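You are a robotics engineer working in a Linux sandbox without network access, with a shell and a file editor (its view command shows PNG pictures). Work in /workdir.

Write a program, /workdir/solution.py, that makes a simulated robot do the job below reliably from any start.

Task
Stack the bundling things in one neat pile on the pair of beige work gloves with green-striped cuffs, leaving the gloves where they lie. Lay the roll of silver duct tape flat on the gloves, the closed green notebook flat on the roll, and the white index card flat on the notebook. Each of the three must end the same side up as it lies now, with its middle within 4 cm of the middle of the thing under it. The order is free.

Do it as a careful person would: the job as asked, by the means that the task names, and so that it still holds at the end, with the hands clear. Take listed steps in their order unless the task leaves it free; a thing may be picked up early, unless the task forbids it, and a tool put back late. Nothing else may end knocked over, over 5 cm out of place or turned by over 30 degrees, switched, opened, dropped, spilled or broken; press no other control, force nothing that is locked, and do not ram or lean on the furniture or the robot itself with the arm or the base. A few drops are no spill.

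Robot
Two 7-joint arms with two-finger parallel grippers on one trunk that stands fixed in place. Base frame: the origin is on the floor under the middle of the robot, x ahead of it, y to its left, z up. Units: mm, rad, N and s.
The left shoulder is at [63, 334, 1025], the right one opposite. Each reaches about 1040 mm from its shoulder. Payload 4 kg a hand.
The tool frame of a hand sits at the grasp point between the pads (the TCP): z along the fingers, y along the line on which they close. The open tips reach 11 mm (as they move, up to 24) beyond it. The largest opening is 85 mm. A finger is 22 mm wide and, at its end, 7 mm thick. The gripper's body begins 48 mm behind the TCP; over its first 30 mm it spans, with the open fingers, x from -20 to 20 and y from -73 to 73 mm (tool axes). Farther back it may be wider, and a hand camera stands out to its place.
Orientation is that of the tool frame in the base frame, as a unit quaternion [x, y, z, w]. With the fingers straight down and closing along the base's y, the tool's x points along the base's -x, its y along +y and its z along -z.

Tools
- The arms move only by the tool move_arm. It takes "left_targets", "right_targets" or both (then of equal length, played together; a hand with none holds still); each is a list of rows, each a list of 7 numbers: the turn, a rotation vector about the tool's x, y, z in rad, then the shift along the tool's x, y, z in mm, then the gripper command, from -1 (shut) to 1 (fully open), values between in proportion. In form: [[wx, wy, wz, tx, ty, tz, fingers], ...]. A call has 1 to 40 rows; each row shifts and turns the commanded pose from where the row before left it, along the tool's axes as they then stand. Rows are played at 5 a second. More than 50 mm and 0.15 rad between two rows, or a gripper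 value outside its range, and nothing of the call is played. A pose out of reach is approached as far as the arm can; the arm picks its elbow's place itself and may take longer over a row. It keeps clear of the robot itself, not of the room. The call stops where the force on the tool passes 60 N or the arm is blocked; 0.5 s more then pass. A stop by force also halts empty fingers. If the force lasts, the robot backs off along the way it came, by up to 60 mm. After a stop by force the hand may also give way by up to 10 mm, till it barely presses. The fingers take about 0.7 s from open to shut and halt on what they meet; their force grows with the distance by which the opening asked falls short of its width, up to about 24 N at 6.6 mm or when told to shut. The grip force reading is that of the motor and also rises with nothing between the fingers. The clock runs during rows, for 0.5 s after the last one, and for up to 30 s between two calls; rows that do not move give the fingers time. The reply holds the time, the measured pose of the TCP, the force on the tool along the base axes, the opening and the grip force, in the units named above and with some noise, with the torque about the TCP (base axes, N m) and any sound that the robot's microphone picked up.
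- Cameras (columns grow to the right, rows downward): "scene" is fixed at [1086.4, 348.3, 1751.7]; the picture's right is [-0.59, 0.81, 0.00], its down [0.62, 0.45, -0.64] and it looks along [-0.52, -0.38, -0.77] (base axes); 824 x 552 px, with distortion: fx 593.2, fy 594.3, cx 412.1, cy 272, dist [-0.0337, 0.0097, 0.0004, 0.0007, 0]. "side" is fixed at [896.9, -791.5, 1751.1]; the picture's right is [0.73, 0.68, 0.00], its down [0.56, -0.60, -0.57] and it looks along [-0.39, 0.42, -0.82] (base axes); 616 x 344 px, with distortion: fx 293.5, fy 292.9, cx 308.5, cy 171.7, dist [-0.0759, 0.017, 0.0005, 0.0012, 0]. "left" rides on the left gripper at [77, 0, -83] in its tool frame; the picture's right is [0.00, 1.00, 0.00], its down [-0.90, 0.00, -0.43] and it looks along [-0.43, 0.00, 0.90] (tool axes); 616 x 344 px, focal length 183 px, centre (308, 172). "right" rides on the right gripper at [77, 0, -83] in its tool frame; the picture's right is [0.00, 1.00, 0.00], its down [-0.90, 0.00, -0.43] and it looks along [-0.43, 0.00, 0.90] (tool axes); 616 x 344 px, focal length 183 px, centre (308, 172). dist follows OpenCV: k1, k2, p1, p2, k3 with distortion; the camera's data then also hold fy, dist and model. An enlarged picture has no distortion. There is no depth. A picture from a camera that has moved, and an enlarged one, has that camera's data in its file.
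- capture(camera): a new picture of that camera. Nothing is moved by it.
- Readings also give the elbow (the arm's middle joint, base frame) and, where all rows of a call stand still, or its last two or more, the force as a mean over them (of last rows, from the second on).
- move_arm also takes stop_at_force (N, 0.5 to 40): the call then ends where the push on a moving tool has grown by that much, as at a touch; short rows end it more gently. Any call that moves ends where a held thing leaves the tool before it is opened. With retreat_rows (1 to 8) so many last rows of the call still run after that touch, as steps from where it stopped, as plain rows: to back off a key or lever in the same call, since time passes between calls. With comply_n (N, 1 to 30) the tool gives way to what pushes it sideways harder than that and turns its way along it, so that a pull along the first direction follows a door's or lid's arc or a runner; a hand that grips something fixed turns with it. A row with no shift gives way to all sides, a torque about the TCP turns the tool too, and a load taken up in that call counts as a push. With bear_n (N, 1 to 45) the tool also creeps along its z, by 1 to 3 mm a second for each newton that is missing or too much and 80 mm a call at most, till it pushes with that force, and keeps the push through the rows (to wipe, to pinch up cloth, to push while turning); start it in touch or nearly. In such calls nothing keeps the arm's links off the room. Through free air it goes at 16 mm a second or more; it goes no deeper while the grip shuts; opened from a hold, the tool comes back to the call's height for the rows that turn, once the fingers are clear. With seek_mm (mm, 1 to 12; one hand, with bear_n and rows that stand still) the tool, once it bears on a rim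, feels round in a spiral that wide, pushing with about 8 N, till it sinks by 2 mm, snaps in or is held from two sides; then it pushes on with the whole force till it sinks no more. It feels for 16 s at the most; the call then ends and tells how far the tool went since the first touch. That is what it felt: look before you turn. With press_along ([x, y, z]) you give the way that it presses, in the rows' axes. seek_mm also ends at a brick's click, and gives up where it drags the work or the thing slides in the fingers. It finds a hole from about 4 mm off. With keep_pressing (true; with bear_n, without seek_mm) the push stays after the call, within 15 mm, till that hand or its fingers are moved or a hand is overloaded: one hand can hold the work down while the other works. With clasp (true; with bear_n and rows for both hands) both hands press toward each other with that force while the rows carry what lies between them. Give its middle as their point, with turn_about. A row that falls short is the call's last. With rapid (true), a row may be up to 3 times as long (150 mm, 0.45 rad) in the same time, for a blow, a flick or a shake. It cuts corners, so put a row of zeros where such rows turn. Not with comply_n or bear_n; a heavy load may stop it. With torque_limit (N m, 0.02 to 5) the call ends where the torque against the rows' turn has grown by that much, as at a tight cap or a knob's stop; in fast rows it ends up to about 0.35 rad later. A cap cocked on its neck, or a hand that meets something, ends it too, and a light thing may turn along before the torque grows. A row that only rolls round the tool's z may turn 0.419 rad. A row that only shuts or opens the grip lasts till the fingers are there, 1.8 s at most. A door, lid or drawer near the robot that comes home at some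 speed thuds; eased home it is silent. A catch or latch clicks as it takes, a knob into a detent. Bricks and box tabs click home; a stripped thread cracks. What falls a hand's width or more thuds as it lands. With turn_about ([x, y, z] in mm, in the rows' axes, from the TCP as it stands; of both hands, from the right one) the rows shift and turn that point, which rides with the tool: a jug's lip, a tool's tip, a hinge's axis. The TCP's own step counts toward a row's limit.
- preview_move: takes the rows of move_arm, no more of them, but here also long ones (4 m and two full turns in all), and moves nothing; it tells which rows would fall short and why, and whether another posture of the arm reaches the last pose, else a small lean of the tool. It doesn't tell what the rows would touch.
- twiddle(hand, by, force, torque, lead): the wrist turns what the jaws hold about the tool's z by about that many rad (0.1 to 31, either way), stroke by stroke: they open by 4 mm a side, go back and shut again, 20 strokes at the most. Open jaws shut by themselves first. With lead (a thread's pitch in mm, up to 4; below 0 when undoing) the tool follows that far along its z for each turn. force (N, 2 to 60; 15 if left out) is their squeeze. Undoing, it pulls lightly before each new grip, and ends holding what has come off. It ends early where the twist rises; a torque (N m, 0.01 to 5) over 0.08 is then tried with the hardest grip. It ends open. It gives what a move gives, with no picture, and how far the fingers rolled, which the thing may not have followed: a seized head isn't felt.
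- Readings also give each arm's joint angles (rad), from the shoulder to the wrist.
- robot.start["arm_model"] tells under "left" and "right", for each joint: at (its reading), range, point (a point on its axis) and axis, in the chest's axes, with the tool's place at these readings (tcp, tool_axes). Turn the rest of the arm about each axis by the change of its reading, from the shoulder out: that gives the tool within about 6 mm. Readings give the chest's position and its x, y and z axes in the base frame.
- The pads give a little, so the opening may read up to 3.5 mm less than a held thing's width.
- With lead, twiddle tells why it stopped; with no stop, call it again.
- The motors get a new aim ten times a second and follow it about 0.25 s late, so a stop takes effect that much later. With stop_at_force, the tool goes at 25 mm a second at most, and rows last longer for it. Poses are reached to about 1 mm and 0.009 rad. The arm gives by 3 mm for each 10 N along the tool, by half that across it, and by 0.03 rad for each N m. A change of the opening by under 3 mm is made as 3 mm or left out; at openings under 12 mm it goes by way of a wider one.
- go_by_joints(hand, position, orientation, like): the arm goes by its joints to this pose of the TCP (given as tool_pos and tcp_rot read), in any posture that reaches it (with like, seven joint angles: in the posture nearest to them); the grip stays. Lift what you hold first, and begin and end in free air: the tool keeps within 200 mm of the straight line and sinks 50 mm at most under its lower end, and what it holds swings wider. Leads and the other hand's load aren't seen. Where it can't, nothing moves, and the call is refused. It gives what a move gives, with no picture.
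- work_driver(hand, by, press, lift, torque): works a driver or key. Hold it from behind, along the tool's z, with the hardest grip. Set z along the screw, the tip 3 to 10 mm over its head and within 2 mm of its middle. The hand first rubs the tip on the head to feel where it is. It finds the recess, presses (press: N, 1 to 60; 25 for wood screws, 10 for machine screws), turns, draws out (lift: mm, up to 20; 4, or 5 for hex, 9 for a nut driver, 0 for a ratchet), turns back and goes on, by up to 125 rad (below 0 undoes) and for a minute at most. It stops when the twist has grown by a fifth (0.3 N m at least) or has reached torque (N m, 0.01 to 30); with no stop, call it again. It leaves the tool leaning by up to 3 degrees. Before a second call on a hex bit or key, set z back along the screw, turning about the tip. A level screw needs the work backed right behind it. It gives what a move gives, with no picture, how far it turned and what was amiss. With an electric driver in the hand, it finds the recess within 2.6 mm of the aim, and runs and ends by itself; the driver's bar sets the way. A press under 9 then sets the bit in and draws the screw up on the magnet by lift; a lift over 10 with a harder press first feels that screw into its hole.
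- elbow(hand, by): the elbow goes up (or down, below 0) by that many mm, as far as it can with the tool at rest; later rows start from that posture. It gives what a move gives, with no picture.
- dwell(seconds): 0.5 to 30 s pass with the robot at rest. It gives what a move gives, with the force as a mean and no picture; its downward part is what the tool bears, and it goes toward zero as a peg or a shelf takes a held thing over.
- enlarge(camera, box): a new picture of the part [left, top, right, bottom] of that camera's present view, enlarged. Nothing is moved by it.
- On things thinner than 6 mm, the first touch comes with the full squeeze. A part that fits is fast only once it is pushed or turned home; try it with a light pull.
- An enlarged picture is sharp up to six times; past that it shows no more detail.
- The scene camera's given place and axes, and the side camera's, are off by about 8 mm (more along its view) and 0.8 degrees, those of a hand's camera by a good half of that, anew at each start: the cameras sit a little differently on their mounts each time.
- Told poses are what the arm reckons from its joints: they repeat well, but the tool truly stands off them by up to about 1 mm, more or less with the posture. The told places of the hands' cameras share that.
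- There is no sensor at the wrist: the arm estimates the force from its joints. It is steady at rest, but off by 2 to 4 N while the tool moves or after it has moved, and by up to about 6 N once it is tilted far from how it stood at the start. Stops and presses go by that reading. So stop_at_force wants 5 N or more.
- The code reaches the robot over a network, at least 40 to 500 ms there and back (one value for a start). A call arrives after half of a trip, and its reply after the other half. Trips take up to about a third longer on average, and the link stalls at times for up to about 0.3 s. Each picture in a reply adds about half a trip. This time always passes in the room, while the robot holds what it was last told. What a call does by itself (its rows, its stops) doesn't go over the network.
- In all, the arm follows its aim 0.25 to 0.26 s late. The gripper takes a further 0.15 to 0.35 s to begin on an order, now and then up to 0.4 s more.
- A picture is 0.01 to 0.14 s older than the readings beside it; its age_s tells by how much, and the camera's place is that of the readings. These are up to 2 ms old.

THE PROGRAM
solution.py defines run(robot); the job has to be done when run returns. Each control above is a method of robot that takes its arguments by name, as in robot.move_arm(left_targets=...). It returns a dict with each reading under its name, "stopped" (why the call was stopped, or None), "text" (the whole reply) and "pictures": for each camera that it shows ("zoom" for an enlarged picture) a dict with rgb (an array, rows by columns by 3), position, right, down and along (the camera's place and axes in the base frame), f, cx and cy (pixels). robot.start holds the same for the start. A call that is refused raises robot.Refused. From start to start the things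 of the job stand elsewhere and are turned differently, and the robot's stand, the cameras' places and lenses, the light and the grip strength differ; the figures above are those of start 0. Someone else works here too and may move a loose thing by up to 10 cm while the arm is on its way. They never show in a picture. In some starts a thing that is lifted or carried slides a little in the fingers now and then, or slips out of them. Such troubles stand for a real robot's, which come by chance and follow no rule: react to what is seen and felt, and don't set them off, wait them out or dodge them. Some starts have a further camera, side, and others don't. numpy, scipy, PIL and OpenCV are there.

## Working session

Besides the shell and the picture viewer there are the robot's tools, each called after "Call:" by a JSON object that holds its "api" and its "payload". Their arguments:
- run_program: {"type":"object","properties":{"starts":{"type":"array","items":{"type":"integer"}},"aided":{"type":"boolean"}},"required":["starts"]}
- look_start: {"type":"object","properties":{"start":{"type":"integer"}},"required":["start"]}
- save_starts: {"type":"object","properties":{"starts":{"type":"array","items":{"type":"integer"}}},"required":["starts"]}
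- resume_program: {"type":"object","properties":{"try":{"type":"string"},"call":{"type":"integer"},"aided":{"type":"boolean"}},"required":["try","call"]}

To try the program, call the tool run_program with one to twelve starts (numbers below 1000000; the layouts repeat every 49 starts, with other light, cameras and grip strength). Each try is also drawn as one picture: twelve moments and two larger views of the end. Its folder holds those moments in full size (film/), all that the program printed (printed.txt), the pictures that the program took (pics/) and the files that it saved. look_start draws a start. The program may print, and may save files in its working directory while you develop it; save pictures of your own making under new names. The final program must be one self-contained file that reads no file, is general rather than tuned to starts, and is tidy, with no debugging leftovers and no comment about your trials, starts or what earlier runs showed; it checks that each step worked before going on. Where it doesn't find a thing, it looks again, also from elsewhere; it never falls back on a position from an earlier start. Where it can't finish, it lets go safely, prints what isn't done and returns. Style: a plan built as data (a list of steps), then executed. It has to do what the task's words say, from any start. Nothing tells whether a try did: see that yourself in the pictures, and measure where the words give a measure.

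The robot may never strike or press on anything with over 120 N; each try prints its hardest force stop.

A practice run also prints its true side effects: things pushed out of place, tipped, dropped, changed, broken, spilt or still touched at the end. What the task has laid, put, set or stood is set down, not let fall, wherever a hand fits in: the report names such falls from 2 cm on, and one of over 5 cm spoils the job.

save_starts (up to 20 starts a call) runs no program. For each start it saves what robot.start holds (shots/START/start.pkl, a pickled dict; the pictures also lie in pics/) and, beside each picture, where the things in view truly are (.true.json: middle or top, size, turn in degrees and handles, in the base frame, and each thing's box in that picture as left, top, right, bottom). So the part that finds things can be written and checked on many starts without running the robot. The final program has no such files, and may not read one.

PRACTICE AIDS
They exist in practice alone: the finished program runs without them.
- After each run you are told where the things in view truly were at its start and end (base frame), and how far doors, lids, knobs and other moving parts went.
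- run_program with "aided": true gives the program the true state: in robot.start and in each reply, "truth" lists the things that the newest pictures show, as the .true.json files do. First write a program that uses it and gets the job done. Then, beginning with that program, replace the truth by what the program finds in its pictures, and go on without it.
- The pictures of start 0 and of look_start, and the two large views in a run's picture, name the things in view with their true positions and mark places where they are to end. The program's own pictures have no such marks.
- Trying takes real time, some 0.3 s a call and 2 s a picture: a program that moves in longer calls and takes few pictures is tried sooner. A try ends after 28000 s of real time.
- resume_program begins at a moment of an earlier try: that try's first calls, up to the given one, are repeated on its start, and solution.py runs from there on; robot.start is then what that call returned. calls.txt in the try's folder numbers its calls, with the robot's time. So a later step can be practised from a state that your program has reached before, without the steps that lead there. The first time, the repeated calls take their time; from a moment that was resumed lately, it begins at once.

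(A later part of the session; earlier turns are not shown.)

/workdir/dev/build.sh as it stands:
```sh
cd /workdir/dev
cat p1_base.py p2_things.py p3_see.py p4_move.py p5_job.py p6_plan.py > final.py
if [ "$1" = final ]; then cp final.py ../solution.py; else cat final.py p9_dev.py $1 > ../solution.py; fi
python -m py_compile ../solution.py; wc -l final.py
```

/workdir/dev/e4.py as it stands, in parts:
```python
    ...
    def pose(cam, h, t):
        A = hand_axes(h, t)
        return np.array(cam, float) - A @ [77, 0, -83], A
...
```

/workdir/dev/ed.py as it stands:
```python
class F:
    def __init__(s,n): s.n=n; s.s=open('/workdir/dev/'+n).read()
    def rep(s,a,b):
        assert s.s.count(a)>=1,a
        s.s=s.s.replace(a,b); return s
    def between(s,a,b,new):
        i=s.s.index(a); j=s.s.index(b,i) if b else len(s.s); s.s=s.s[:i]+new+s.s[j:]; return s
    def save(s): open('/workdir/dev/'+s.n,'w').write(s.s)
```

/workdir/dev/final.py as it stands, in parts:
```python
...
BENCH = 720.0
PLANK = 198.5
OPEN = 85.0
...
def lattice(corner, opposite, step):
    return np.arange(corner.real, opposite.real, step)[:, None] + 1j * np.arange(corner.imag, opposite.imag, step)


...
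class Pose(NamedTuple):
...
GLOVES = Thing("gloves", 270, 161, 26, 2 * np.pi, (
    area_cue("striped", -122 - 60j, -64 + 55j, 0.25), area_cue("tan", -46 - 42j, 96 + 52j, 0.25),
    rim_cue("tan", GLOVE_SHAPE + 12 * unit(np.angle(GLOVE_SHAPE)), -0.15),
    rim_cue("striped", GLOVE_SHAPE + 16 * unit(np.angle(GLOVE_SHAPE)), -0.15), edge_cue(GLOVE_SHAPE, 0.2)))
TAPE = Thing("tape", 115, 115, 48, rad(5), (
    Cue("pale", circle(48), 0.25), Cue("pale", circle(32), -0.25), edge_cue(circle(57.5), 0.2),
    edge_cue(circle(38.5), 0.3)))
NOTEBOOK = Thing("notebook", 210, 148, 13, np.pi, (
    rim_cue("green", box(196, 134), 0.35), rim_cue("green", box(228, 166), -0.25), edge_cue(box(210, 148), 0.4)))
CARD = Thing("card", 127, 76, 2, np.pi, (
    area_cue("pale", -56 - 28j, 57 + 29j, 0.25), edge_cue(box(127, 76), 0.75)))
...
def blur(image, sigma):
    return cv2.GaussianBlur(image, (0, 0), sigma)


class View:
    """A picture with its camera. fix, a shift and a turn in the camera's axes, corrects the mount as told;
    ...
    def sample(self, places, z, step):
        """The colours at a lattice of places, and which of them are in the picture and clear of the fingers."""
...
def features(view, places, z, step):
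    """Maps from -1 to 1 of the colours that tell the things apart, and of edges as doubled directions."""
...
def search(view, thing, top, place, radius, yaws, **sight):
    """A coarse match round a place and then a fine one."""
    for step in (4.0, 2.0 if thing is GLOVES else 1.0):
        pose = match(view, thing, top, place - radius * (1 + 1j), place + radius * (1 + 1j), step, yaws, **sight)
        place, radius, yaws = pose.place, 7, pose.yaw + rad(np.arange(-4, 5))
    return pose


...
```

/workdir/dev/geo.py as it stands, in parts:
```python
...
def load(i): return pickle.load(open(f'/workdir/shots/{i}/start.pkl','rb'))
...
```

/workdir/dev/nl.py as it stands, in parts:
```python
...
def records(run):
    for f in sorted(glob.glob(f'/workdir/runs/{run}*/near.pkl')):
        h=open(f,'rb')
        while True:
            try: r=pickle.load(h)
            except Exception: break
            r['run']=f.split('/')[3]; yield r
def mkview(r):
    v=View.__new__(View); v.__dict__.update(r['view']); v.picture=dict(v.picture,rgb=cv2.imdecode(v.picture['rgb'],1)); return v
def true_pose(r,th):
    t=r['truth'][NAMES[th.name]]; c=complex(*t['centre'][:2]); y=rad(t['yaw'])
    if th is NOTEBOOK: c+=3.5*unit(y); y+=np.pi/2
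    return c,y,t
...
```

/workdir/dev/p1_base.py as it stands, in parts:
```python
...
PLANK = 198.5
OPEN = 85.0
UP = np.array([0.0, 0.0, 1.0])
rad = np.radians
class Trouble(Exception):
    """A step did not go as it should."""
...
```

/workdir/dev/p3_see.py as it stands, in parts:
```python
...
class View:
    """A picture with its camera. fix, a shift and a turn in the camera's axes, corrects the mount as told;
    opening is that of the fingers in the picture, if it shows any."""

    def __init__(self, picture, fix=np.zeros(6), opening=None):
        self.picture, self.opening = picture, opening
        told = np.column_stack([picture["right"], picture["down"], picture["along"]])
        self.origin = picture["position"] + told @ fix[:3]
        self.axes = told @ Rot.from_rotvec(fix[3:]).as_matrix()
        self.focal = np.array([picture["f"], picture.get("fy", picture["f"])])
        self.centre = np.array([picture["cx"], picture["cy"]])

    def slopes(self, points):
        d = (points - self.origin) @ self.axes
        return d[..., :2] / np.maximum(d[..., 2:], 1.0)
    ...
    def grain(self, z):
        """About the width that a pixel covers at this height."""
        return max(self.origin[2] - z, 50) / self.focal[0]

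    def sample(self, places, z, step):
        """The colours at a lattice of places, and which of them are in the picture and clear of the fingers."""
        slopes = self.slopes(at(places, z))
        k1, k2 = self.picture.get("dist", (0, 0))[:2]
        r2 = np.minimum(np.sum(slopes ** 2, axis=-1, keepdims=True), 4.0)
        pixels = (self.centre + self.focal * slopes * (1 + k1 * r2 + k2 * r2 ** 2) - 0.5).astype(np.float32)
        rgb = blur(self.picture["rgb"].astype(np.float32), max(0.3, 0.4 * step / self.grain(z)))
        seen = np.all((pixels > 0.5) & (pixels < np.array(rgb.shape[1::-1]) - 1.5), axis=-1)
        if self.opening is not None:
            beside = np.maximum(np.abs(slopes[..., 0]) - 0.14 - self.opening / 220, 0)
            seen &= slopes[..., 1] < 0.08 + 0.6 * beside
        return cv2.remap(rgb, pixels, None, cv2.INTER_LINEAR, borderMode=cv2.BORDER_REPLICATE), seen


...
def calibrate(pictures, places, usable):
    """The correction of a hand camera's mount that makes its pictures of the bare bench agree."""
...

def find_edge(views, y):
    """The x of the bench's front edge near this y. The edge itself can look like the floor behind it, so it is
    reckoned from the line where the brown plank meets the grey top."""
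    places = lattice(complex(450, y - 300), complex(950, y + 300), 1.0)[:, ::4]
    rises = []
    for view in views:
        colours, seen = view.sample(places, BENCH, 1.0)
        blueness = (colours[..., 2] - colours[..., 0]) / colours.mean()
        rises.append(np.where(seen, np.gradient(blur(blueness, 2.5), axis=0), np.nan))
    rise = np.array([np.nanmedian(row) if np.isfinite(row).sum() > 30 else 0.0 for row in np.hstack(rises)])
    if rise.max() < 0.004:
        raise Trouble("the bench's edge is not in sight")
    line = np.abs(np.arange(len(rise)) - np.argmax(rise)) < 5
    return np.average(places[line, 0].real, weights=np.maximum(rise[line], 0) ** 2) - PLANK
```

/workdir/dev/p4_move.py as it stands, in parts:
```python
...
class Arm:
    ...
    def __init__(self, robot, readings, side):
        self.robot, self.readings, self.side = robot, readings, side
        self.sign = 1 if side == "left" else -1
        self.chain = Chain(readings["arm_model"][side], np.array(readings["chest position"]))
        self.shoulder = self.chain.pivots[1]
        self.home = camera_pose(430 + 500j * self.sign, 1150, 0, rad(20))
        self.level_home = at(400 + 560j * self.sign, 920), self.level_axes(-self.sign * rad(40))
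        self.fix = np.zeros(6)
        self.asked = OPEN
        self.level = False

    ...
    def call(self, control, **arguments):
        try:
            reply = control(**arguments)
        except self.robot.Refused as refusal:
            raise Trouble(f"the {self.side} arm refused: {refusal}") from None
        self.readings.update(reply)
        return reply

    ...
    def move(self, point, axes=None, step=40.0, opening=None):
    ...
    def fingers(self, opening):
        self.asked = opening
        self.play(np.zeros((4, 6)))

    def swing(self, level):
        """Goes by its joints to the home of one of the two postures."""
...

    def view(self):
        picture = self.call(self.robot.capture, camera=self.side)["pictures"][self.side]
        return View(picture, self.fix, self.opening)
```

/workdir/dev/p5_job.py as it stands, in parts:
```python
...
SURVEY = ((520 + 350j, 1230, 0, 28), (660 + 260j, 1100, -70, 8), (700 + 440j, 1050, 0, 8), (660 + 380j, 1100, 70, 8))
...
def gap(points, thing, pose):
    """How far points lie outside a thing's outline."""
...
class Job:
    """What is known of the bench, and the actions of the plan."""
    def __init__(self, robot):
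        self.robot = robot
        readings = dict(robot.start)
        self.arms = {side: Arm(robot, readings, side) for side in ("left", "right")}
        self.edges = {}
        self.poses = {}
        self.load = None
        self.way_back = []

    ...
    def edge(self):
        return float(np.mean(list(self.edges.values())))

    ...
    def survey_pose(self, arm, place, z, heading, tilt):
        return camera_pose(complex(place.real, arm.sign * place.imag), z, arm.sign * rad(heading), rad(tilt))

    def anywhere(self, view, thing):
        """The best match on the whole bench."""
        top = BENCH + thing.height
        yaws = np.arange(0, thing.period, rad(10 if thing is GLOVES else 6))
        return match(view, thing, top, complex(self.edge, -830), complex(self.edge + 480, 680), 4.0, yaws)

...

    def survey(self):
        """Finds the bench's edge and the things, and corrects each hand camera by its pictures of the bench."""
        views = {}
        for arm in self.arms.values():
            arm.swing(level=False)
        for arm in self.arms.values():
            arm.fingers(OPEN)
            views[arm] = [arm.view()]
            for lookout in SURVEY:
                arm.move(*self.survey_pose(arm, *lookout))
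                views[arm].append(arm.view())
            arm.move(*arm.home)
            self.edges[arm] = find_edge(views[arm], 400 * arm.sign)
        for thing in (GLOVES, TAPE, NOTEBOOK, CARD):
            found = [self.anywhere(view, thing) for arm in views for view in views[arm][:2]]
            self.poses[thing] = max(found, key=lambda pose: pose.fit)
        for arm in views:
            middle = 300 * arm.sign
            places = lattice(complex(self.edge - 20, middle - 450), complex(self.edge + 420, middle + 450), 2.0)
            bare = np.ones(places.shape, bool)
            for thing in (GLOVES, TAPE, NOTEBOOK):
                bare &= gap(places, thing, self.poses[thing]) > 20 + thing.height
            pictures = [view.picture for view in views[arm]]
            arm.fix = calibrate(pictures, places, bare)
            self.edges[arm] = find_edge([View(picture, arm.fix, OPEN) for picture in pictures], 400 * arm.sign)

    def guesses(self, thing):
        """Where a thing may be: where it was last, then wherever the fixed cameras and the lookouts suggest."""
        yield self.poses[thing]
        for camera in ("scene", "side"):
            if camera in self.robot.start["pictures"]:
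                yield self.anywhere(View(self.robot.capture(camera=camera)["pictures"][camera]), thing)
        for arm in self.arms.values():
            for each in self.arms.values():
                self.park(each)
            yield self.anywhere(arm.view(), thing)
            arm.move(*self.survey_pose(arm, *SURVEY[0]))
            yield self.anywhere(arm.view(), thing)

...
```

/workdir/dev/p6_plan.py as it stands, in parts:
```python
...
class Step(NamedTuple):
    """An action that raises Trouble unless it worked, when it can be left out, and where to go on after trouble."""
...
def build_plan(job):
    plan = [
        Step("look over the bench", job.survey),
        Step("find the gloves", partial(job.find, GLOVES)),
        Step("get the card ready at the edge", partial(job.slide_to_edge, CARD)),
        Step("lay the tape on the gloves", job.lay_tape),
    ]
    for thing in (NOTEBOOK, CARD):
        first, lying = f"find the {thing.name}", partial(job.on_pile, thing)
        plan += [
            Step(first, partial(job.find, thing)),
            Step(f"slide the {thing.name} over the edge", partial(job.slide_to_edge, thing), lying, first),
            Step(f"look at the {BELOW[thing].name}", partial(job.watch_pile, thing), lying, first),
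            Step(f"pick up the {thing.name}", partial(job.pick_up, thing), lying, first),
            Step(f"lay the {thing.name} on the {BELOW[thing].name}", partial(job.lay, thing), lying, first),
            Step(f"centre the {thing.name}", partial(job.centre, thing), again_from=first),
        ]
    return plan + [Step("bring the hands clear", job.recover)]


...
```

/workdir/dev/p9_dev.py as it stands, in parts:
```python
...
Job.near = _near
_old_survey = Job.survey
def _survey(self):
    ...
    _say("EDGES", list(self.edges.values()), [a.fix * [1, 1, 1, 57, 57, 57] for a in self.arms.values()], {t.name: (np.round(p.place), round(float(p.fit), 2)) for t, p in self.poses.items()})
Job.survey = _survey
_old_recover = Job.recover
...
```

```bash
cd /workdir && grep -E "^SEE.*gloves|EDGES" runs/012_start8/log.txt | head -12 | cut -c1-200; echo; grep -hE "^SEE.*gloves" runs/012_*/log.txt runs/011*/log.txt | grep -v REJECT | sed 's/.*fit=//' | cut -c1-24 | sort | tr '\n' ';'; echo; cat dev/nl.py; ls runs/012_start12/pics | head -8
```

```text
EDGES [np.float64(487.2621762380079), np.float64(490.3779140390003)] [array([ 1. ,  3.9, -1.4,  0.1,  0.7,  0.3]), array([-1.9, -5.8,  5.7, -0.3,  0.1,  0.1])] {'gloves': (np.complex128(749+70j), 0.73
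SEE#26 gloves find (754,69) 129d top=738 fit=0.57 e=(-9,2,-3) z=720-746 t=0 
SEE#73 gloves find<lay_tape (755,68) 129d top=738 fit=0.56 e=(-8,1,-3) z=720-746 t=0 
SEE#92 gloves find<lay_tape (754,69) 129d top=738 fit=0.44 e=(-9,2,-3) z=720-746 t=0 REJECT
SEE#94 gloves find<lay_tape (754,69) 129d top=738 fit=0.46 e=(-9,2,-3) z=720-746 t=0 REJECT
SEE#96 gloves find<lay_tape (1020,531) -179d top=738 fit=0.32 e=(257,464,49) z=720-746 t=0 REJECT
SEE#100 gloves find<lay_tape (536,-127) 81d top=738 fit=0.40 e=(-227,-194,-51) z=720-746 t=0 REJECT
SEE#105 gloves find<lay_tape (592,-265) -1d top=738 fit=0.26 e=(-171,-332,-133) z=720-746 t=0 REJECT
SEE#109 gloves find<lay_tape (448,-241) 171d top=738 fit=0.34 e=(-315,-308,39) z=720-746 t=0 REJECT
SEE#113 gloves find<lay_tape (612,-321) -87d top=738 fit=0.26 e=(-151,-388,141) z=720-746 t=0 REJECT
SEE#118 gloves find<lay_tape (756,67) 129d top=738 fit=0.44 e=(-7,0,-3) z=720-746 t=0 REJECT
SEE#120 gloves find<lay_tape (754,69) 129d top=738 fit=0.47 e=(-9,2,-3) z=720-746 t=0 REJECT

0.56 e=(-8,1,-3) z=720-7;0.57 e=(-9,2,-3) z=720-7;0.61 e=(1,7,0) z=720-746;0.64 e=(1,4,-2) z=720-74;0.65 e=(12,-1,0) z=720-7;0.66 e=(-1,-2,1) z=720-7;0.66 e=(-2,-1,-1) z=720-;0.68 e=(-0,-11,2) z=720-;0.68 e=(8,1,-3) z=720-74;0.69 e=(-4,0,2) z=720-74;0.70 e=(3,-3,-1) z=720-7;0.70 e=(4,-3,2) z=720-74;0.71 e=(-5,3,-2) z=720-7;0.72 e=(-0,-1,-1) z=720-;0.72 e=(-1,-2,-1) z=720-;0.73 e=(0,1,2) z=720-746;0.73 e=(2,4,-3) z=720-74;0.74 e=(-1,2,3) z=720-74;0.74 e=(0,-3,-3) z=720-7;0.74 e=(5,0,-2) z=720-74;0.75 e=(-1,0,-1) z=720-7;0.76 e=(-1,2,-2) z=720-7;0.76 e=(-4,0,3) z=720-74;0.76 e=(-5,1,3) z=720-74;0.76 e=(6,3,-2) z=720-74;0.77 e=(-0,-9,2) z=720-7;0.77 e=(-0,3,-2) z=720-7;0.77 e=(8,-3,0) z=720-74;0.78 e=(-1,-10,0) z=720-;0.78 e=(1,2,-1) z=720-74;0.78 e=(1,5,-2) z=720-74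;0.78 e=(3,0,1) z=720-746;0.78 e=(5,-1,-1) z=720-7;0.78 e=(6,-2,-2) z=720-7;0.78 e=(9,-2,2) z=720-74;0.78 e=(9,-2,2) z=720-74;0.79 e=(2,1,-3) z=720-74;0.79 e=(6,-2,-2) z=720-7;0.80 e=(-0,-3,-1) z=720-;0.80 e=(-5,3,-1) z=720-7;0.80 e=(-6,2,-1) z=720-7;0.80 e=(1,-4,2) z=720-74;0.80 e=(4,1,-2) z=720-74;0.80 e=(4,3,-3) z=720-74;0.80 e=(6,-3,0) z=720-74;0.81 e=(-2,-3,-2) z=720-;0.81 e=(5,0,-2) z=720-74;0.81 e=(5,4,-2) z=720-74;0.82 e=(-1,-2,-2) z=720-;
exec(open('/workdir/dev/final.py').read())
import pickle,glob
TH={t.name:t for t in (GLOVES,TAPE,NOTEBOOK,CARD)}
NAMES = {"gloves": "work gloves", "tape": "duct tape", "notebook": "notebook", "card": "bundle card"}
def records(run):
    for f in sorted(glob.glob(f'/workdir/runs/{run}*/near.pkl')):
        h=open(f,'rb')
        while True:
            try: r=pickle.load(h)
            except Exception: break
            r['run']=f.split('/')[3]; yield r
def mkview(r):
    v=View.__new__(View); v.__dict__.update(r['view']); v.picture=dict(v.picture,rgb=cv2.imdecode(v.picture['rgb'],1)); return v
def true_pose(r,th):
    t=r['truth'][NAMES[th.name]]; c=complex(*t['centre'][:2]); y=rad(t['yaw'])
    if th is NOTEBOOK: c+=3.5*unit(y); y+=np.pi/2
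    return c,y,t
if __name__=='__main__':
    import sys
    ims=[]
    for r in records(sys.argv[1]):
        if str(r['n']) in sys.argv[2:]:
            v=mkview(r); th=TH[r['thing']]; p=Pose(*r['got']); P=lattice(p.place-160-160j,p.place+160+160j,1.0)
            col=v.sample(P,p.top,1.0)[0][:,:,::-1].astype(np.uint8).copy(); m,seen=features(v,P,p.top,1.0)
            e=np.repeat(np.abs(m['edge'])[:,:,None]*255,3,2).astype(np.uint8)
            for q in th.cues[-1].points*unit(p.yaw): cv2.circle(e,(int(round(160+q.imag)),int(round(160+q.real))),1,(0,0,255),-1)
            ims.append(np.vstack([col,e]))
    cv2.imwrite('/workdir/dev/o.png',np.hstack(ims))
000_left.json
000_left.png
000_right.json
000_right.png
000_scene.json
000_scene.png
000_side.json
000_side.png
```

```bash
cd /workdir && python - <<'E'
import cv2,glob,numpy as np
fs=sorted(glob.glob('runs/012_start12/pics/*left.png'))[:8]
print(fs)
ims=[cv2.imread(f) for f in fs[1:7]]
cv2.imwrite('dev/o.png',np.vstack([np.hstack(ims[i:i+2]) for i in (0,2,4)]))
E
```

```text
['runs/012_start12/pics/000_left.png', 'runs/012_start12/pics/006_left.png', 'runs/012_start12/pics/008_left.png', 'runs/012_start12/pics/011_left.png', 'runs/012_start12/pics/013_left.png', 'runs/012_start12/pics/016_left.png', 'runs/012_start12/pics/036_left.png', 'runs/012_start12/pics/039_left.png']
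```

View /workdir/dev/o.png

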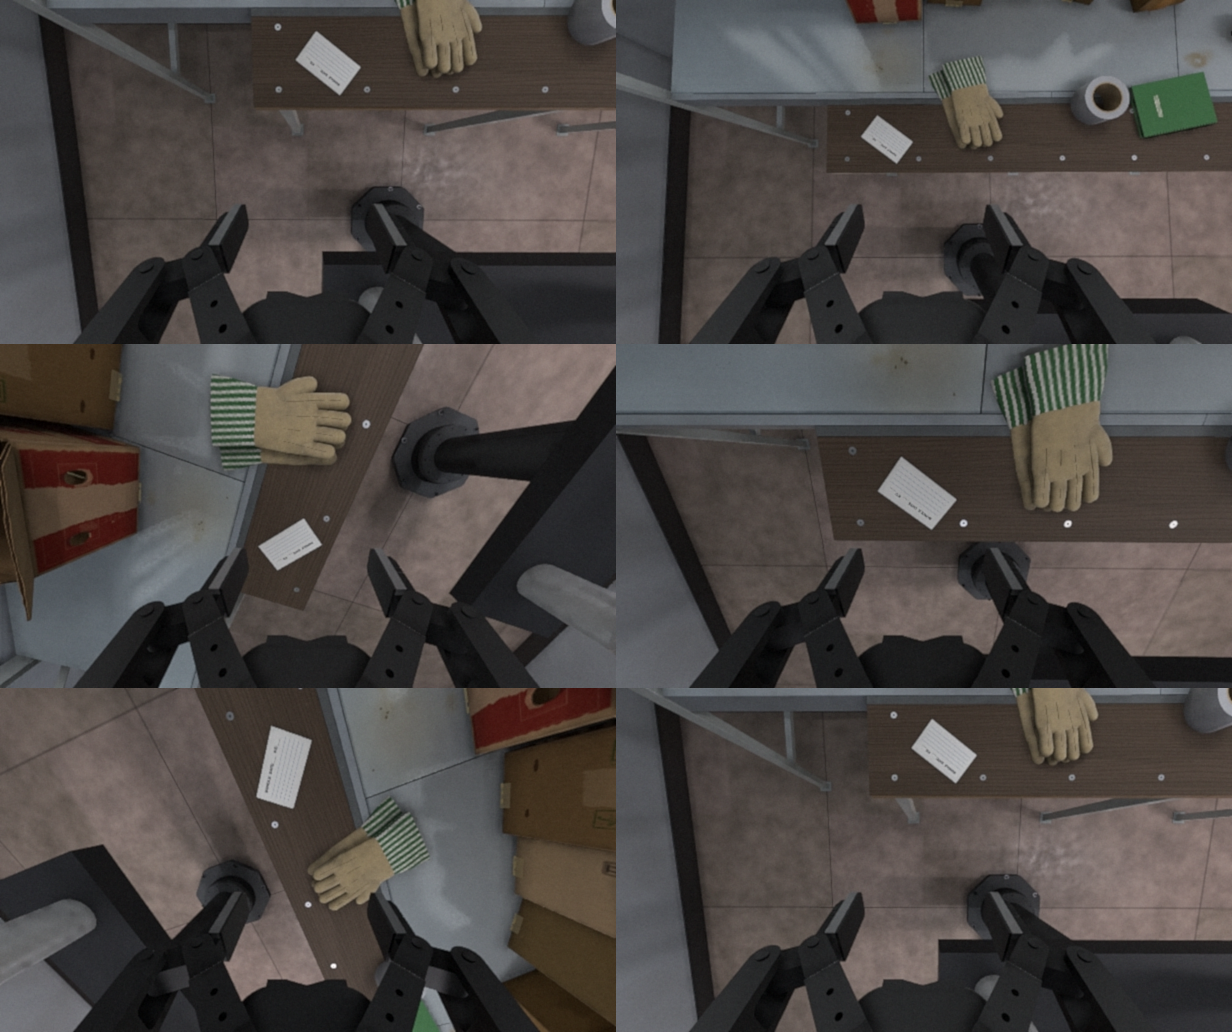

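```bash
cd /workdir/dev && cat ../runs/012_start12/pics/006_left.json; cat > sv.py <<'E'
exec(open('/workdir/dev/final.py').read())
import glob,json,pickle
L=pickle.load(open('/workdir/dev/layouts.pkl','rb'))
def pic(f):
    j=json.load(open(f.replace('.png','.json')))
    d={k:(np.array(v) if isinstance(v,list) else v) for k,v in j.items()}
    d['rgb']=cv2.imread(f)[:,:,::-1].copy(); return d
def survey_pics(run,side):
    return [pic(f) for f in sorted(glob.glob(f'{run}/pics/*{side}.png'))[1:6]]
def rises(views,y):
    places = lattice(complex(450, y - 300), complex(950, y + 300), 1.0)[:, ::4]
    rs=[]
    for view in views:
        colours, seen = view.sample(places, BENCH, 1.0)
        blueness = (colours[..., 2] - colours[..., 0]) / colours.mean()
        rs.append(np.where(seen, np.gradient(blur(blueness, 2.5), axis=0), np.nan))
    f=lambda R: np.array([np.nanmedian(row) if np.isfinite(row).sum() > 30 else 0.0 for row in R])
    return f(np.hstack(rs)),[f(r) for r in rs]
if __name__=='__main__':
  for run in sorted(glob.glob('/workdir/runs/01[12]*')):
    s=int(run.split('start')[1]); out=f'{s:2d} E={L[s%49][0]} '
    for side,y in (('left',400),('right',-400)):
        r,each=rises([View(p,opening=OPEN) for p in survey_pics(run,side)],y)
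        out+=f'| {r.max()*1000:.1f}@{450+r.argmax()-PLANK:.0f} '+' '.join(f'{e.max()*1000:.0f}@{450+e.argmax()-PLANK:.0f}' for e in each)
    print(out)
E
python sv.py
```

```text
{"position": [429.2, 500.0, 1149.9], "right": [0.0018, -1.0, 0.0009], "down": [-0.9953, -0.0018, 0.0962], "along": [-0.0962, -0.001, -0.9953], "f": 182.6, "cx": 308.0, "cy": 172.0, "age_s": 0.045} 1 E=490 | 22.4@492 23@492 21@492 29@492 27@492 27@488| 19.5@486 21@486 19@486 26@482 27@488 26@496
26 E=540 | 26.5@542 27@544 22@544 33@540 30@542 30@542| 28.2@540 27@540 22@540 32@542 33@540 30@540
27 E=540 | 20.3@550 31@552 20@550 30@542 32@548 29@544| 21.5@528 27@524 24@526 30@542 32@530 30@528
 3 E=490 | 27.6@490 24@490 24@492 33@488 30@490 31@490| 13.4@488 14@486 16@486 24@492 17@488 14@486
34 E=490 | 18.3@488 22@490 20@486 30@496 25@490 27@484| 25.4@484 28@484 25@484 24@486 33@484 32@490
37 E=540 | 19.8@546 32@550 21@546 29@542 30@544 30@542| 24.1@536 30@538 23@536 28@544 33@538 30@536
10 E=440 | 20.5@442 23@440 21@442 32@438 26@442 28@446| 22.4@436 24@434 21@434 26@440 26@436 27@436
11 E=490 | 19.9@488 24@492 22@486 29@490 27@490 21@488| 22.3@490 23@488 21@490 23@490 28@490 27@488
12 E=540 | 17.0@534 22@530 18@534 25@534 28@534 26@536| 3.2@552 15@338 11@532 2@440 11@536 3@564
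 2 E=490 | 17.6@486 22@488 20@488 24@496 25@488 25@484| 20.7@494 22@498 21@494 25@488 27@494 24@494
 4 E=490 | 25.1@490 22@490 22@488 36@490 28@490 31@490| 11.9@490 14@492 16@496 32@494 24@494 18@488
 5 E=490 | 5.0@482 13@476 14@484 4@458 8@502 23@488| 24.5@488 27@486 25@488 33@494 34@488 30@484
 6 E=490 | 21.1@494 25@500 23@494 32@488 28@494 29@496| 7.8@506 8@506 7@506 22@486 10@504 18@490
 7 E=440 | 24.6@436 24@436 25@436 34@432 30@436 34@444| 26.2@438 27@438 25@436 33@436 30@438 31@440
 8 E=490 | 19.7@488 21@488 20@488 29@494 27@490 28@482| 23.6@490 25@492 23@490 28@490 29@488 29@490
 9 E=490 | 23.1@490 22@490 22@486 30@490 28@490 31@488| 27.1@488 28@486 27@488 36@490 34@488 30@490
```

```bash
cd /workdir && python - <<'E'
import cv2,glob,numpy as np
ims=[]
for run,side in (('012_start12','right'),('012_start5','left'),('012_start6','right')):
    fs=sorted(glob.glob(f'runs/{run}/pics/*{side}.png'))[1:6]
    ims.append(np.hstack([cv2.imread(fs[1]),cv2.imread(fs[2])]))
cv2.imwrite('dev/o.png',np.vstack(ims))
E
grep -h EDGES runs/012_start{5,6,4}/log.txt | cut -c1-200
```

```text
EDGES [np.float64(487.41967237301014), np.float64(488.64703572905864)] [array([  1.4,   0.2, -12.5,   0.2,  -0.4,   0.1]), array([-1.3,  1.4, -4.3,  0.1, -0.6, -0.1])] {'gloves': (np.complex128(609+14
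EDGES [np.float64(489.6474470969566), np.float64(507.54929649175665)] [array([-4. ,  0.2, 11.2, -0.1, -0.1,  0.3]), array([ 1. , -3.4, -2.9, -0.3,  0.2, -0.2])] {'gloves': (np.complex128(757-150j), 0.
EDGES [np.float64(489.69501419971107), np.float64(490.28695834895746)] [array([ 1.4, -1.5,  9.8,  0.3,  0. , -0.7]), array([-1.4,  2.1, -7.3, -0.5, -0.4, -0.2])] {'gloves': (np.complex128(635-2j), 0.7
```

View /workdir/dev/o.png

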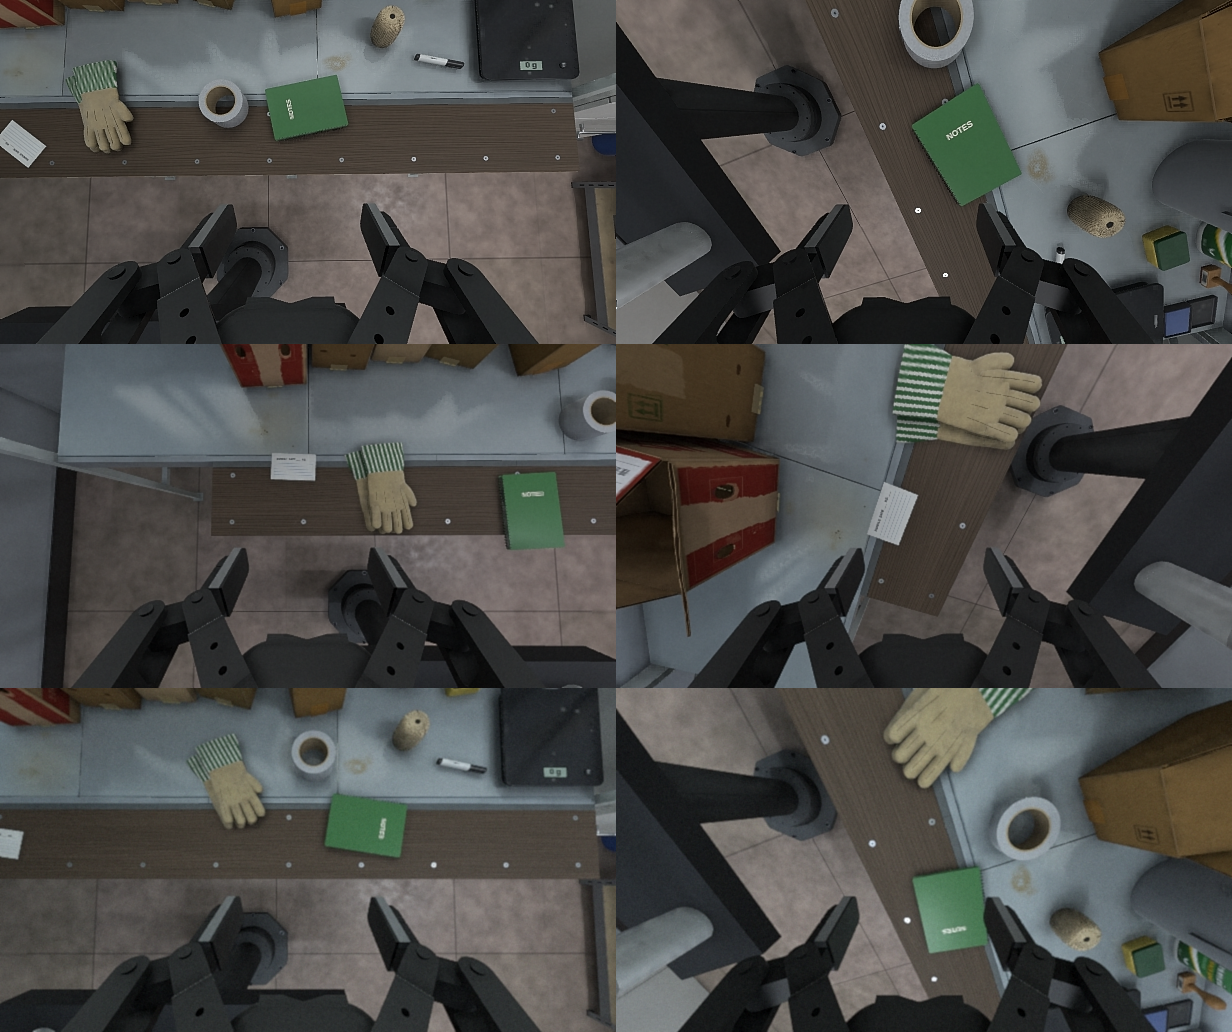

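```bash
cd /workdir/dev && cat > g1.py <<'E'
exec(open('nl.py').read().split("if __name__")[0])
import sys
ims=[]
rows=[]
for r in records('01[12]'):
    if r['thing']!='gloves': continue
    p=Pose(*r['got']); c,y,t=true_pose(r,GLOVES)
    if abs(p.place-c)<20: rows.append((p.fit,r))
rows.sort(key=lambda a:a[0])
seenruns={}
for f,r in rows:
    if seenruns.get(r['run'],0)>=1: continue
    seenruns[r['run']]=1
    v=mkview(r); p=Pose(*r['got']); P=lattice(p.place-160-160j,p.place+160+160j,2.0)
    col=v.sample(P,p.top,2.0)[0][:,:,::-1].astype(np.uint8).copy(); m,seen=features(v,P,p.top,2.0)
    g=lambda a: np.repeat(((a+1)*127)[:,:,None],3,2).astype(np.uint8)
    ims.append(np.vstack([col,g(m['tan']),g(m['striped']),g(np.abs(m['edge'])*2-1)])); print(r['run'],r['n'],round(f,2))
    if len(ims)==7: break
cv2.imwrite('o.png',np.hstack(ims))
E
python g1.py
```

```text
012_start8 300 0.43
011_start1 82 0.61
011_start37 101 0.64
012_start4 128 0.65
011_start27 116 0.66
012_start9 80 0.66
011_start34 81 0.68
```

View /workdir/dev/o.png

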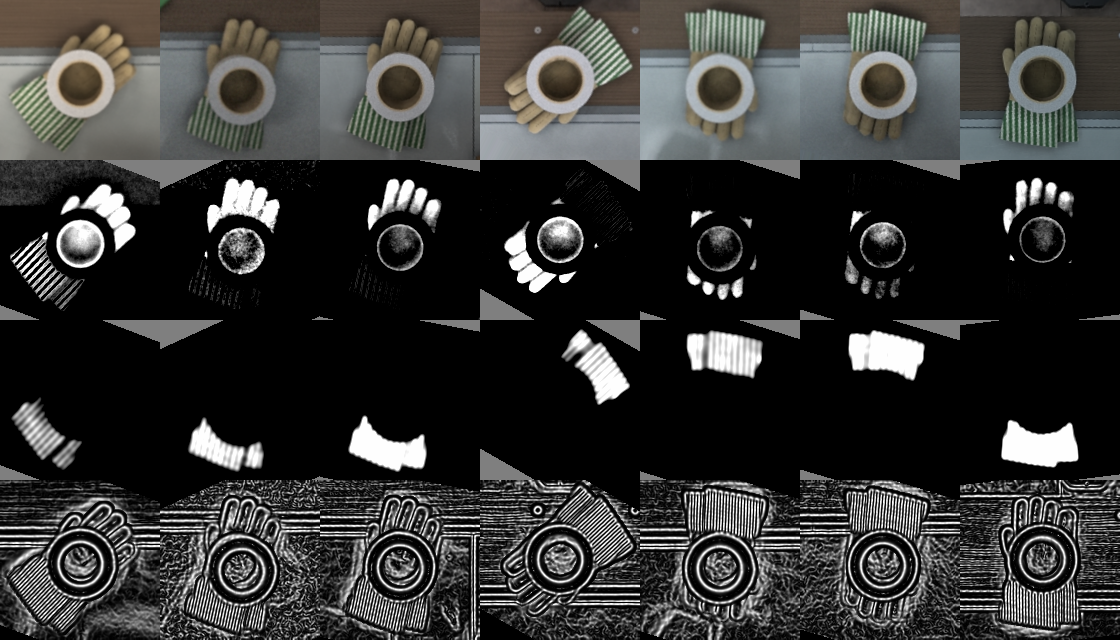

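```bash
cd /workdir/dev && cat > w1.py <<'E'
exec(open('sv.py').read().split("if __name__")[0])
def tint(view,E):
    places=lattice(complex(E+240,-500),complex(E+400,500),8)
    c,seen=view.sample(places,BENCH,8)
    if seen.sum()<50: return None
    c=c[seen]; return np.median(c/c[:,1:2],axis=0)[[0,2]]
allv=[]
for run in sorted(glob.glob('/workdir/runs/01[12]*')):
    s=int(run.split('start')[1]); E=L[s%49][0]; out=f'{s:2d} '
    for side in ('left','right'):
        ts=[tint(View(p,opening=OPEN),E) for p in survey_pics(run,side)[1:4]]
        out+='| '+' '.join('%.2f,%.2f'%tuple(t) for t in ts if t is not None); allv.append(ts[0])
    out+=' | %.2f,%.2f'%tuple(tint(View(pic(run+'/pics/000_scene.png')),E))
    print(out)
print(np.median(allv,axis=0))
E
python w1.py
```

```text
 1 | 0.93,1.03 0.93,1.01 0.94,1.00| 0.97,1.00 0.96,1.01 0.96,1.01 | 0.94,1.01
26 | 0.93,0.97 0.94,0.98 0.93,0.98| 0.97,0.97 0.97,0.97 0.96,0.97 | 0.92,1.00
27 | 0.93,1.03 0.93,1.03 0.92,1.03| 0.95,1.00 0.95,1.00 0.94,1.00 | 0.94,1.01
 3 | 0.91,1.01 0.93,0.99 0.91,1.01| 0.92,1.01 0.91,1.02 0.90,1.02 | 0.94,0.99
34 | 0.93,1.01 0.93,1.01 0.93,1.01| 0.88,1.05 0.87,1.05 0.87,1.05 | 0.93,1.02
37 | 0.97,1.02 0.99,0.96 0.96,0.98| 0.90,1.03 0.90,1.03 0.89,1.04 | 0.87,1.08
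10 | 0.91,1.00 0.91,1.00 0.91,1.00| 0.92,1.02 0.92,1.02 0.92,1.02 | 0.92,1.01
11 | 0.93,1.03 0.93,0.98 0.93,0.96| 0.93,1.01 0.92,1.02 0.92,1.02 | 0.97,0.97
12 | 0.96,1.03 0.97,1.00 0.95,1.00| 0.93,1.02 0.93,1.02 0.92,1.03 | 0.92,1.06
 2 | 0.97,1.00 0.97,0.99 0.97,1.00| 0.97,0.97 0.97,0.97 0.97,0.97 | 0.97,1.00
 4 | 0.97,1.03 0.97,1.02 0.97,1.03| 0.94,1.04 0.94,1.05 0.93,1.05 | 0.92,1.04
 5 | 0.93,1.04 0.93,1.05 0.92,1.05| 0.90,1.07 0.90,1.07 0.89,1.08 | 0.95,1.03
 6 | 0.91,1.03 0.91,1.03 0.90,1.04| 0.90,1.03 0.90,1.04 0.89,1.04 | 0.91,1.03
 7 | 0.92,1.03 0.92,1.02 0.92,1.03| 0.92,1.00 0.92,1.01 0.92,1.01 | 0.93,1.00
 8 | 1.01,0.95 1.00,0.95 1.00,0.93| 0.96,0.98 0.96,0.99 0.95,0.99 | 0.96,0.95
 9 | 0.93,1.03 0.93,1.02 0.92,1.01| 0.93,1.04 0.92,1.05 0.92,1.05 | 0.93,1.03
[0.9296503 1.020536 ]
```

```bash
cd /workdir/dev && python - <<'E'
from ed import F
f=F('p3_see.py')
f.rep('''    """A picture with its camera. fix, a shift and a turn in the camera's axes, corrects the mount as told;
    opening is that of the fingers in the picture, if it shows any."""

    def __init__(self, picture, fix=np.zeros(6), opening=None):
        self.picture, self.opening = picture, opening
''','''    """A picture with its camera. fix, a shift and a turn in the camera's axes, corrects the mount as told, and
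    gains the colour cast; opening is that of the fingers in the picture, if it shows any."""

    def __init__(self, picture, fix=np.zeros(6), opening=None, gains=1.0):
        self.picture, self.opening, self.gains = picture, opening, gains
''')
f.rep('''        rgb = blur(self.picture["rgb"].astype(np.float32), max(0.3, 0.4 * step / self.grain(z)))
''','''        rgb = blur((self.picture["rgb"] * self.gains).astype(np.float32), max(0.3, 0.4 * step / self.grain(z)))
''')
f.between('def find_edge(',None,'''def find_edge(views, places, usable=True):
    """The x of the bench's front edge. The edge itself can look like the floor behind it, so it is reckoned from
    the line where the brown plank meets the grey top."""
    step = abs(places[1, 0] - places[0, 0])
    rises = []
    for view in views:
        colours, seen = view.sample(places, BENCH, step)
        blueness = (colours[..., 2] - colours[..., 0]) / colours.mean()
        rises.append(np.where(seen & usable, np.gradient(blur(blueness, 2.5 / step), step, axis=0), np.nan))
    rise = np.array([np.nanpercentile(row, 70) if np.isfinite(row).sum() > 40 else 0.0 for row in np.hstack(rises)])
    if rise.max() < 0.004:
        raise Trouble("the bench's edge is not in sight")
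    line = np.abs(np.arange(len(rise)) - np.argmax(rise)) * step < 5
    return np.average(places[line, 0].real, weights=np.maximum(rise[line], 0) ** 2) - PLANK


def colour_gains(picture, edge):
    """What takes a camera's colour cast out, judged by the grey top behind the plank."""
    colours, seen = View(picture).sample(lattice(complex(edge + 240, -500), complex(edge + 400, 500), 8), BENCH, 8)
    return GREY / np.median((colours[seen] + 1) / (colours[seen][:, 1:2] + 1), axis=0)
''').save()
F('p1_base.py').rep('OPEN = 85.0\n','GREY = np.array([0.93, 1.0, 1.02])\nOPEN = 85.0\n').save()
F('p4_move.py').rep('''        self.fix = np.zeros(6)
''','''        self.fix, self.gains = np.zeros(6), 1.0
''').rep('''    def view(self):
        picture = self.call(self.robot.capture, camera=self.side)["pictures"][self.side]
        return View(picture, self.fix, self.opening)
''','''    def picture(self):
        return self.call(self.robot.capture, camera=self.side)["pictures"][self.side]

    def view(self, picture=None):
        return View(picture or self.picture(), self.fix, self.opening, self.gains)
''').save()
f=F('p5_job.py')
f.between('    def survey(self):','    def guesses(','''    def survey(self):
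        """Takes pictures of the bench with both hands from a few lookouts."""
        for arm in self.arms.values():
            arm.swing(level=False)
        for arm in self.arms.values():
            arm.fingers(OPEN)
            self.pictures[arm] = [arm.picture()]
            for lookout in SURVEY:
                arm.move(*self.survey_pose(arm, *lookout))
                self.pictures[arm].append(arm.picture())
            arm.move(*arm.home)

    def take_stock(self):
        """Finds the edge and the things in those pictures, and corrects each hand camera by them."""
        for arm, pictures in self.pictures.items():
            self.edges[arm] = find_edge([arm.view(pictures[1])], lattice(450 - 700j, 950 + 550j, 2.0))
            arm.gains = colour_gains(pictures[1], self.edges[arm])
        overviews = [arm.view(picture) for arm, pictures in self.pictures.items() for picture in pictures[:2]]
        for thing in (GLOVES, TAPE, NOTEBOOK, CARD):
            self.poses[thing] = max((self.anywhere(view, thing) for view in overviews), key=lambda pose: pose.fit)
        for arm, pictures in self.pictures.items():
            middle = 300 * arm.sign
            places = lattice(complex(self.edge - 20, middle - 450), complex(self.edge + 420, middle + 450), 2.0)
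            bare = np.all([gap(places, thing, self.poses[thing]) > 20 + thing.height
                           for thing in (GLOVES, TAPE, NOTEBOOK)], axis=0)
            arm.fix = calibrate(pictures, places, bare)
            bare &= gap(places, CARD, self.poses[CARD]) > 10
            self.edges[arm] = find_edge([arm.view(picture) for picture in pictures], places, bare)
        if np.ptp(list(self.edges.values())) > 8:
            raise Trouble("the two hands disagree on where the edge is")

''')
f.rep('''        self.edges = {}
''','''        self.pictures = {}
        self.edges = {}
''')
f.rep('''                yield self.anywhere(View(self.robot.capture(camera=camera)["pictures"][camera]), thing)
''','''                picture = self.robot.capture(camera=camera)["pictures"][camera]
                yield self.anywhere(View(picture, gains=colour_gains(picture, self.edge)), thing)
''').save()
F('p6_plan.py').rep('''        Step("look over the bench", job.survey),
''','''        Step("look over the bench", job.survey),
        Step("make out the edge and the things", job.take_stock, again_from="look over the bench"),
''').save()
F('p9_dev.py').rep('_old_survey = Job.survey','_old_survey = Job.take_stock').rep('Job.survey = _survey','Job.take_stock = _survey').save()
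E
sh build.sh
cat > sv2.py <<'E'
exec(open('sv.py').read().split("if __name__")[0])
import sys
from multiprocessing import Pool
class FA(Arm):
    def __init__(s,side): s.side=side; s.sign=1 if side=='left' else -1; s.fix=np.zeros(6); s.gains=1.0; s.readings={side+'_opening':85.0}
NAMES = {"gloves": "work gloves", "tape": "duct tape", "notebook": "notebook", "card": "bundle card"}
def one(run):
    cv2.setNumThreads(1)
    s=int(run.split('start')[1]); E,T=L[s%49]
    j=Job.__new__(Job); j.arms={k:FA(k) for k in ('left','right')}; j.edges={}; j.poses={}
    j.pictures={a:survey_pics(run,k) for k,a in j.arms.items()}
    rough=[find_edge([a.view(p[1])], lattice(450 - 700j, 950 + 550j, 2.0))-E for a,p in j.pictures.items()]
    try: j.take_stock(); msg=''
    except Trouble as t: msg=str(t)
    return f'{s:3d} rough {rough[0]:5.1f} {rough[1]:5.1f} fine '+' '.join(f'{e-E:5.1f}' for e in j.edges.values())+' | '+' '.join(f'{t.name[:4]} {p.fit:.2f}' for t,p in j.poses.items())+' '+msg
if __name__=='__main__':
    with Pool(4) as P:
        for o in P.map(one,sorted(glob.glob('/workdir/runs/'+sys.argv[1]+'*'))): print(o)
E
nproc; time OMP_NUM_THREADS=1 OPENBLAS_NUM_THREADS=1 python sv2.py '01[12]'
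```

```text
986 final.py
2
  1 rough   5.1  -4.2 fine  -0.4  -0.4 | glov 0.74 tape 0.92 note 0.85 card 0.89 
 26 rough   1.9  -0.1 fine  -1.3   0.3 | glov 0.74 tape 0.82 note 0.94 card 0.71 
 27 rough   9.7 -14.0 fine  -0.5  -1.2 | glov 0.79 tape 0.94 note 0.79 card 0.70 
  3 rough   0.0  -3.0 fine  -0.8  -0.4 | glov 0.81 tape 0.94 note 0.80 card 0.90 
 34 rough  -0.7  -6.9 fine   0.3  -0.5 | glov 0.82 tape 0.94 note 0.90 card 0.91 
 37 rough   5.7  -4.5 fine  -0.1  -0.0 | glov 0.76 tape 0.97 note 0.81 card 0.71 
 10 rough   0.2  -4.2 fine   1.2  -1.5 | glov 0.79 tape 0.93 note 0.99 card 0.94 
 11 rough  -4.3  -0.8 fine  -1.4  -0.2 | glov 0.76 tape 0.90 note 0.80 card 0.95 
 12 rough  -4.7  -7.1 fine  -1.2   1.1 | glov 0.73 tape 0.95 note 0.85 card 0.99 
  2 rough  -2.8   3.6 fine  -0.1  -1.2 | glov 0.79 tape 0.94 note 0.85 card 0.77 
  4 rough  -4.1   3.5 fine  -0.3  -0.6 | glov 0.79 tape 0.91 note 0.89 card 0.83 
  5 rough  -4.8  -2.1 fine  -1.5  -1.7 | glov 0.82 tape 0.90 note 0.80 card 0.73 
  6 rough   6.7  -0.3 fine   0.0  -0.9 | glov 0.69 tape 0.91 note 0.82 card 0.84 
  7 rough  -3.0  -3.9 fine  -0.4  -0.5 | glov 0.80 tape 0.96 note 0.88 card 0.93 
  8 rough   0.9  -0.8 fine  -2.5   1.1 | glov 0.76 tape 0.88 note 1.00 card 0.95 
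  9 rough  -0.3  -0.8 fine  -1.3   0.5 | glov 0.71 tape 0.90 note 0.84 card 0.92 
real	1m11.104s
user	2m7.391s
sys	0m11.433s
```

```bash
cd /workdir/dev && cat > g2.py <<'E'
exec(open('sv.py').read().split("if __name__")[0])
exec(open('nl.py').read().split("if __name__")[0])
import sys
G={}
def gains(r,v):
    run=r['run']; s=int(run.split('start')[1]); E=L[s%49][0]
    if run not in G: G[run]={side:(lambda p:(p['f'],colour_gains(p,E)))(survey_pics('/workdir/runs/'+run,side)[1]) for side in ('left','right')}
    return min(G[run].values(),key=lambda a:abs(a[0]-v.picture['f']))[1]
good=[];bad=[]
for r in records('01[12]'):
    if r['thing']!='gloves' or (r['run']=='012_start8' and r['n']>125): continue
    v=mkview(r); v.gains=gains(r,v); c,y,t=true_pose(r,GLOVES)
    p=search(v,GLOVES,r['tops'][0],r['place'],r['radius'],r['yaws'],in_sight=r['in_sight'],cover=Pose(*r['poses']['tape']))
    (good if abs(p.place-c)<25 else bad).append((round(float(p.fit),2),round(float(r['got'][3]),2),round(abs(p.place-c))))
print(sorted(good)); print(sorted(bad))
E
time OMP_NUM_THREADS=1 python g2.py
```

```text
[(0.62, 0.61, 7), (0.64, 0.64, 4), (0.66, 0.68, 4), (0.67, 0.44, 9), (0.67, 0.46, 9), (0.67, 0.47, 9), (0.68, 0.44, 9), (0.68, 0.66, 2), (0.69, 0.68, 11), (0.69, 0.69, 4), (0.7, 0.66, 2), (0.71, 0.7, 4), (0.71, 0.7, 5), (0.72, 0.71, 4), (0.73, 0.73, 4), (0.74, 0.72, 2), (0.74, 0.72, 4), (0.74, 0.74, 5), (0.74, 0.75, 1), (0.75, 0.65, 8), (0.76, 0.76, 7), (0.77, 0.73, 1), (0.77, 0.76, 1), (0.77, 0.76, 4), (0.77, 0.77, 9), (0.78, 0.74, 2), (0.78, 0.74, 3), (0.78, 0.76, 2), (0.78, 0.77, 3), (0.78, 0.78, 3), (0.78, 0.78, 4), (0.78, 0.78, 5), (0.78, 0.78, 6), (0.78, 0.79, 2), (0.79, 0.56, 10), (0.79, 0.57, 9), (0.79, 0.78, 5), (0.79, 0.78, 10), (0.79, 0.79, 6), (0.8, 0.8, 6), (0.8, 0.8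, 6), (0.8, 0.8, 7), (0.8, 0.8, 8), (0.8, 0.81, 4), (0.81, 0.8, 3), (0.81, 0.8, 4), (0.81, 0.8, 4), (0.81, 0.81, 5), (0.81, 0.81, 6), (0.81, 0.82, 2), (0.82, 0.77, 8), (0.82, 0.78, 9), (0.83, 0.78, 9)]
[(0.21, 0.31, 532), (0.22, 0.32, 530), (0.26, 0.26, 499), (0.27, 0.26, 463), (0.27, 0.4, 312), (0.34, 0.34, 438)]
real	0m12.803s
user	0m12.626s
sys	0m0.128s
```

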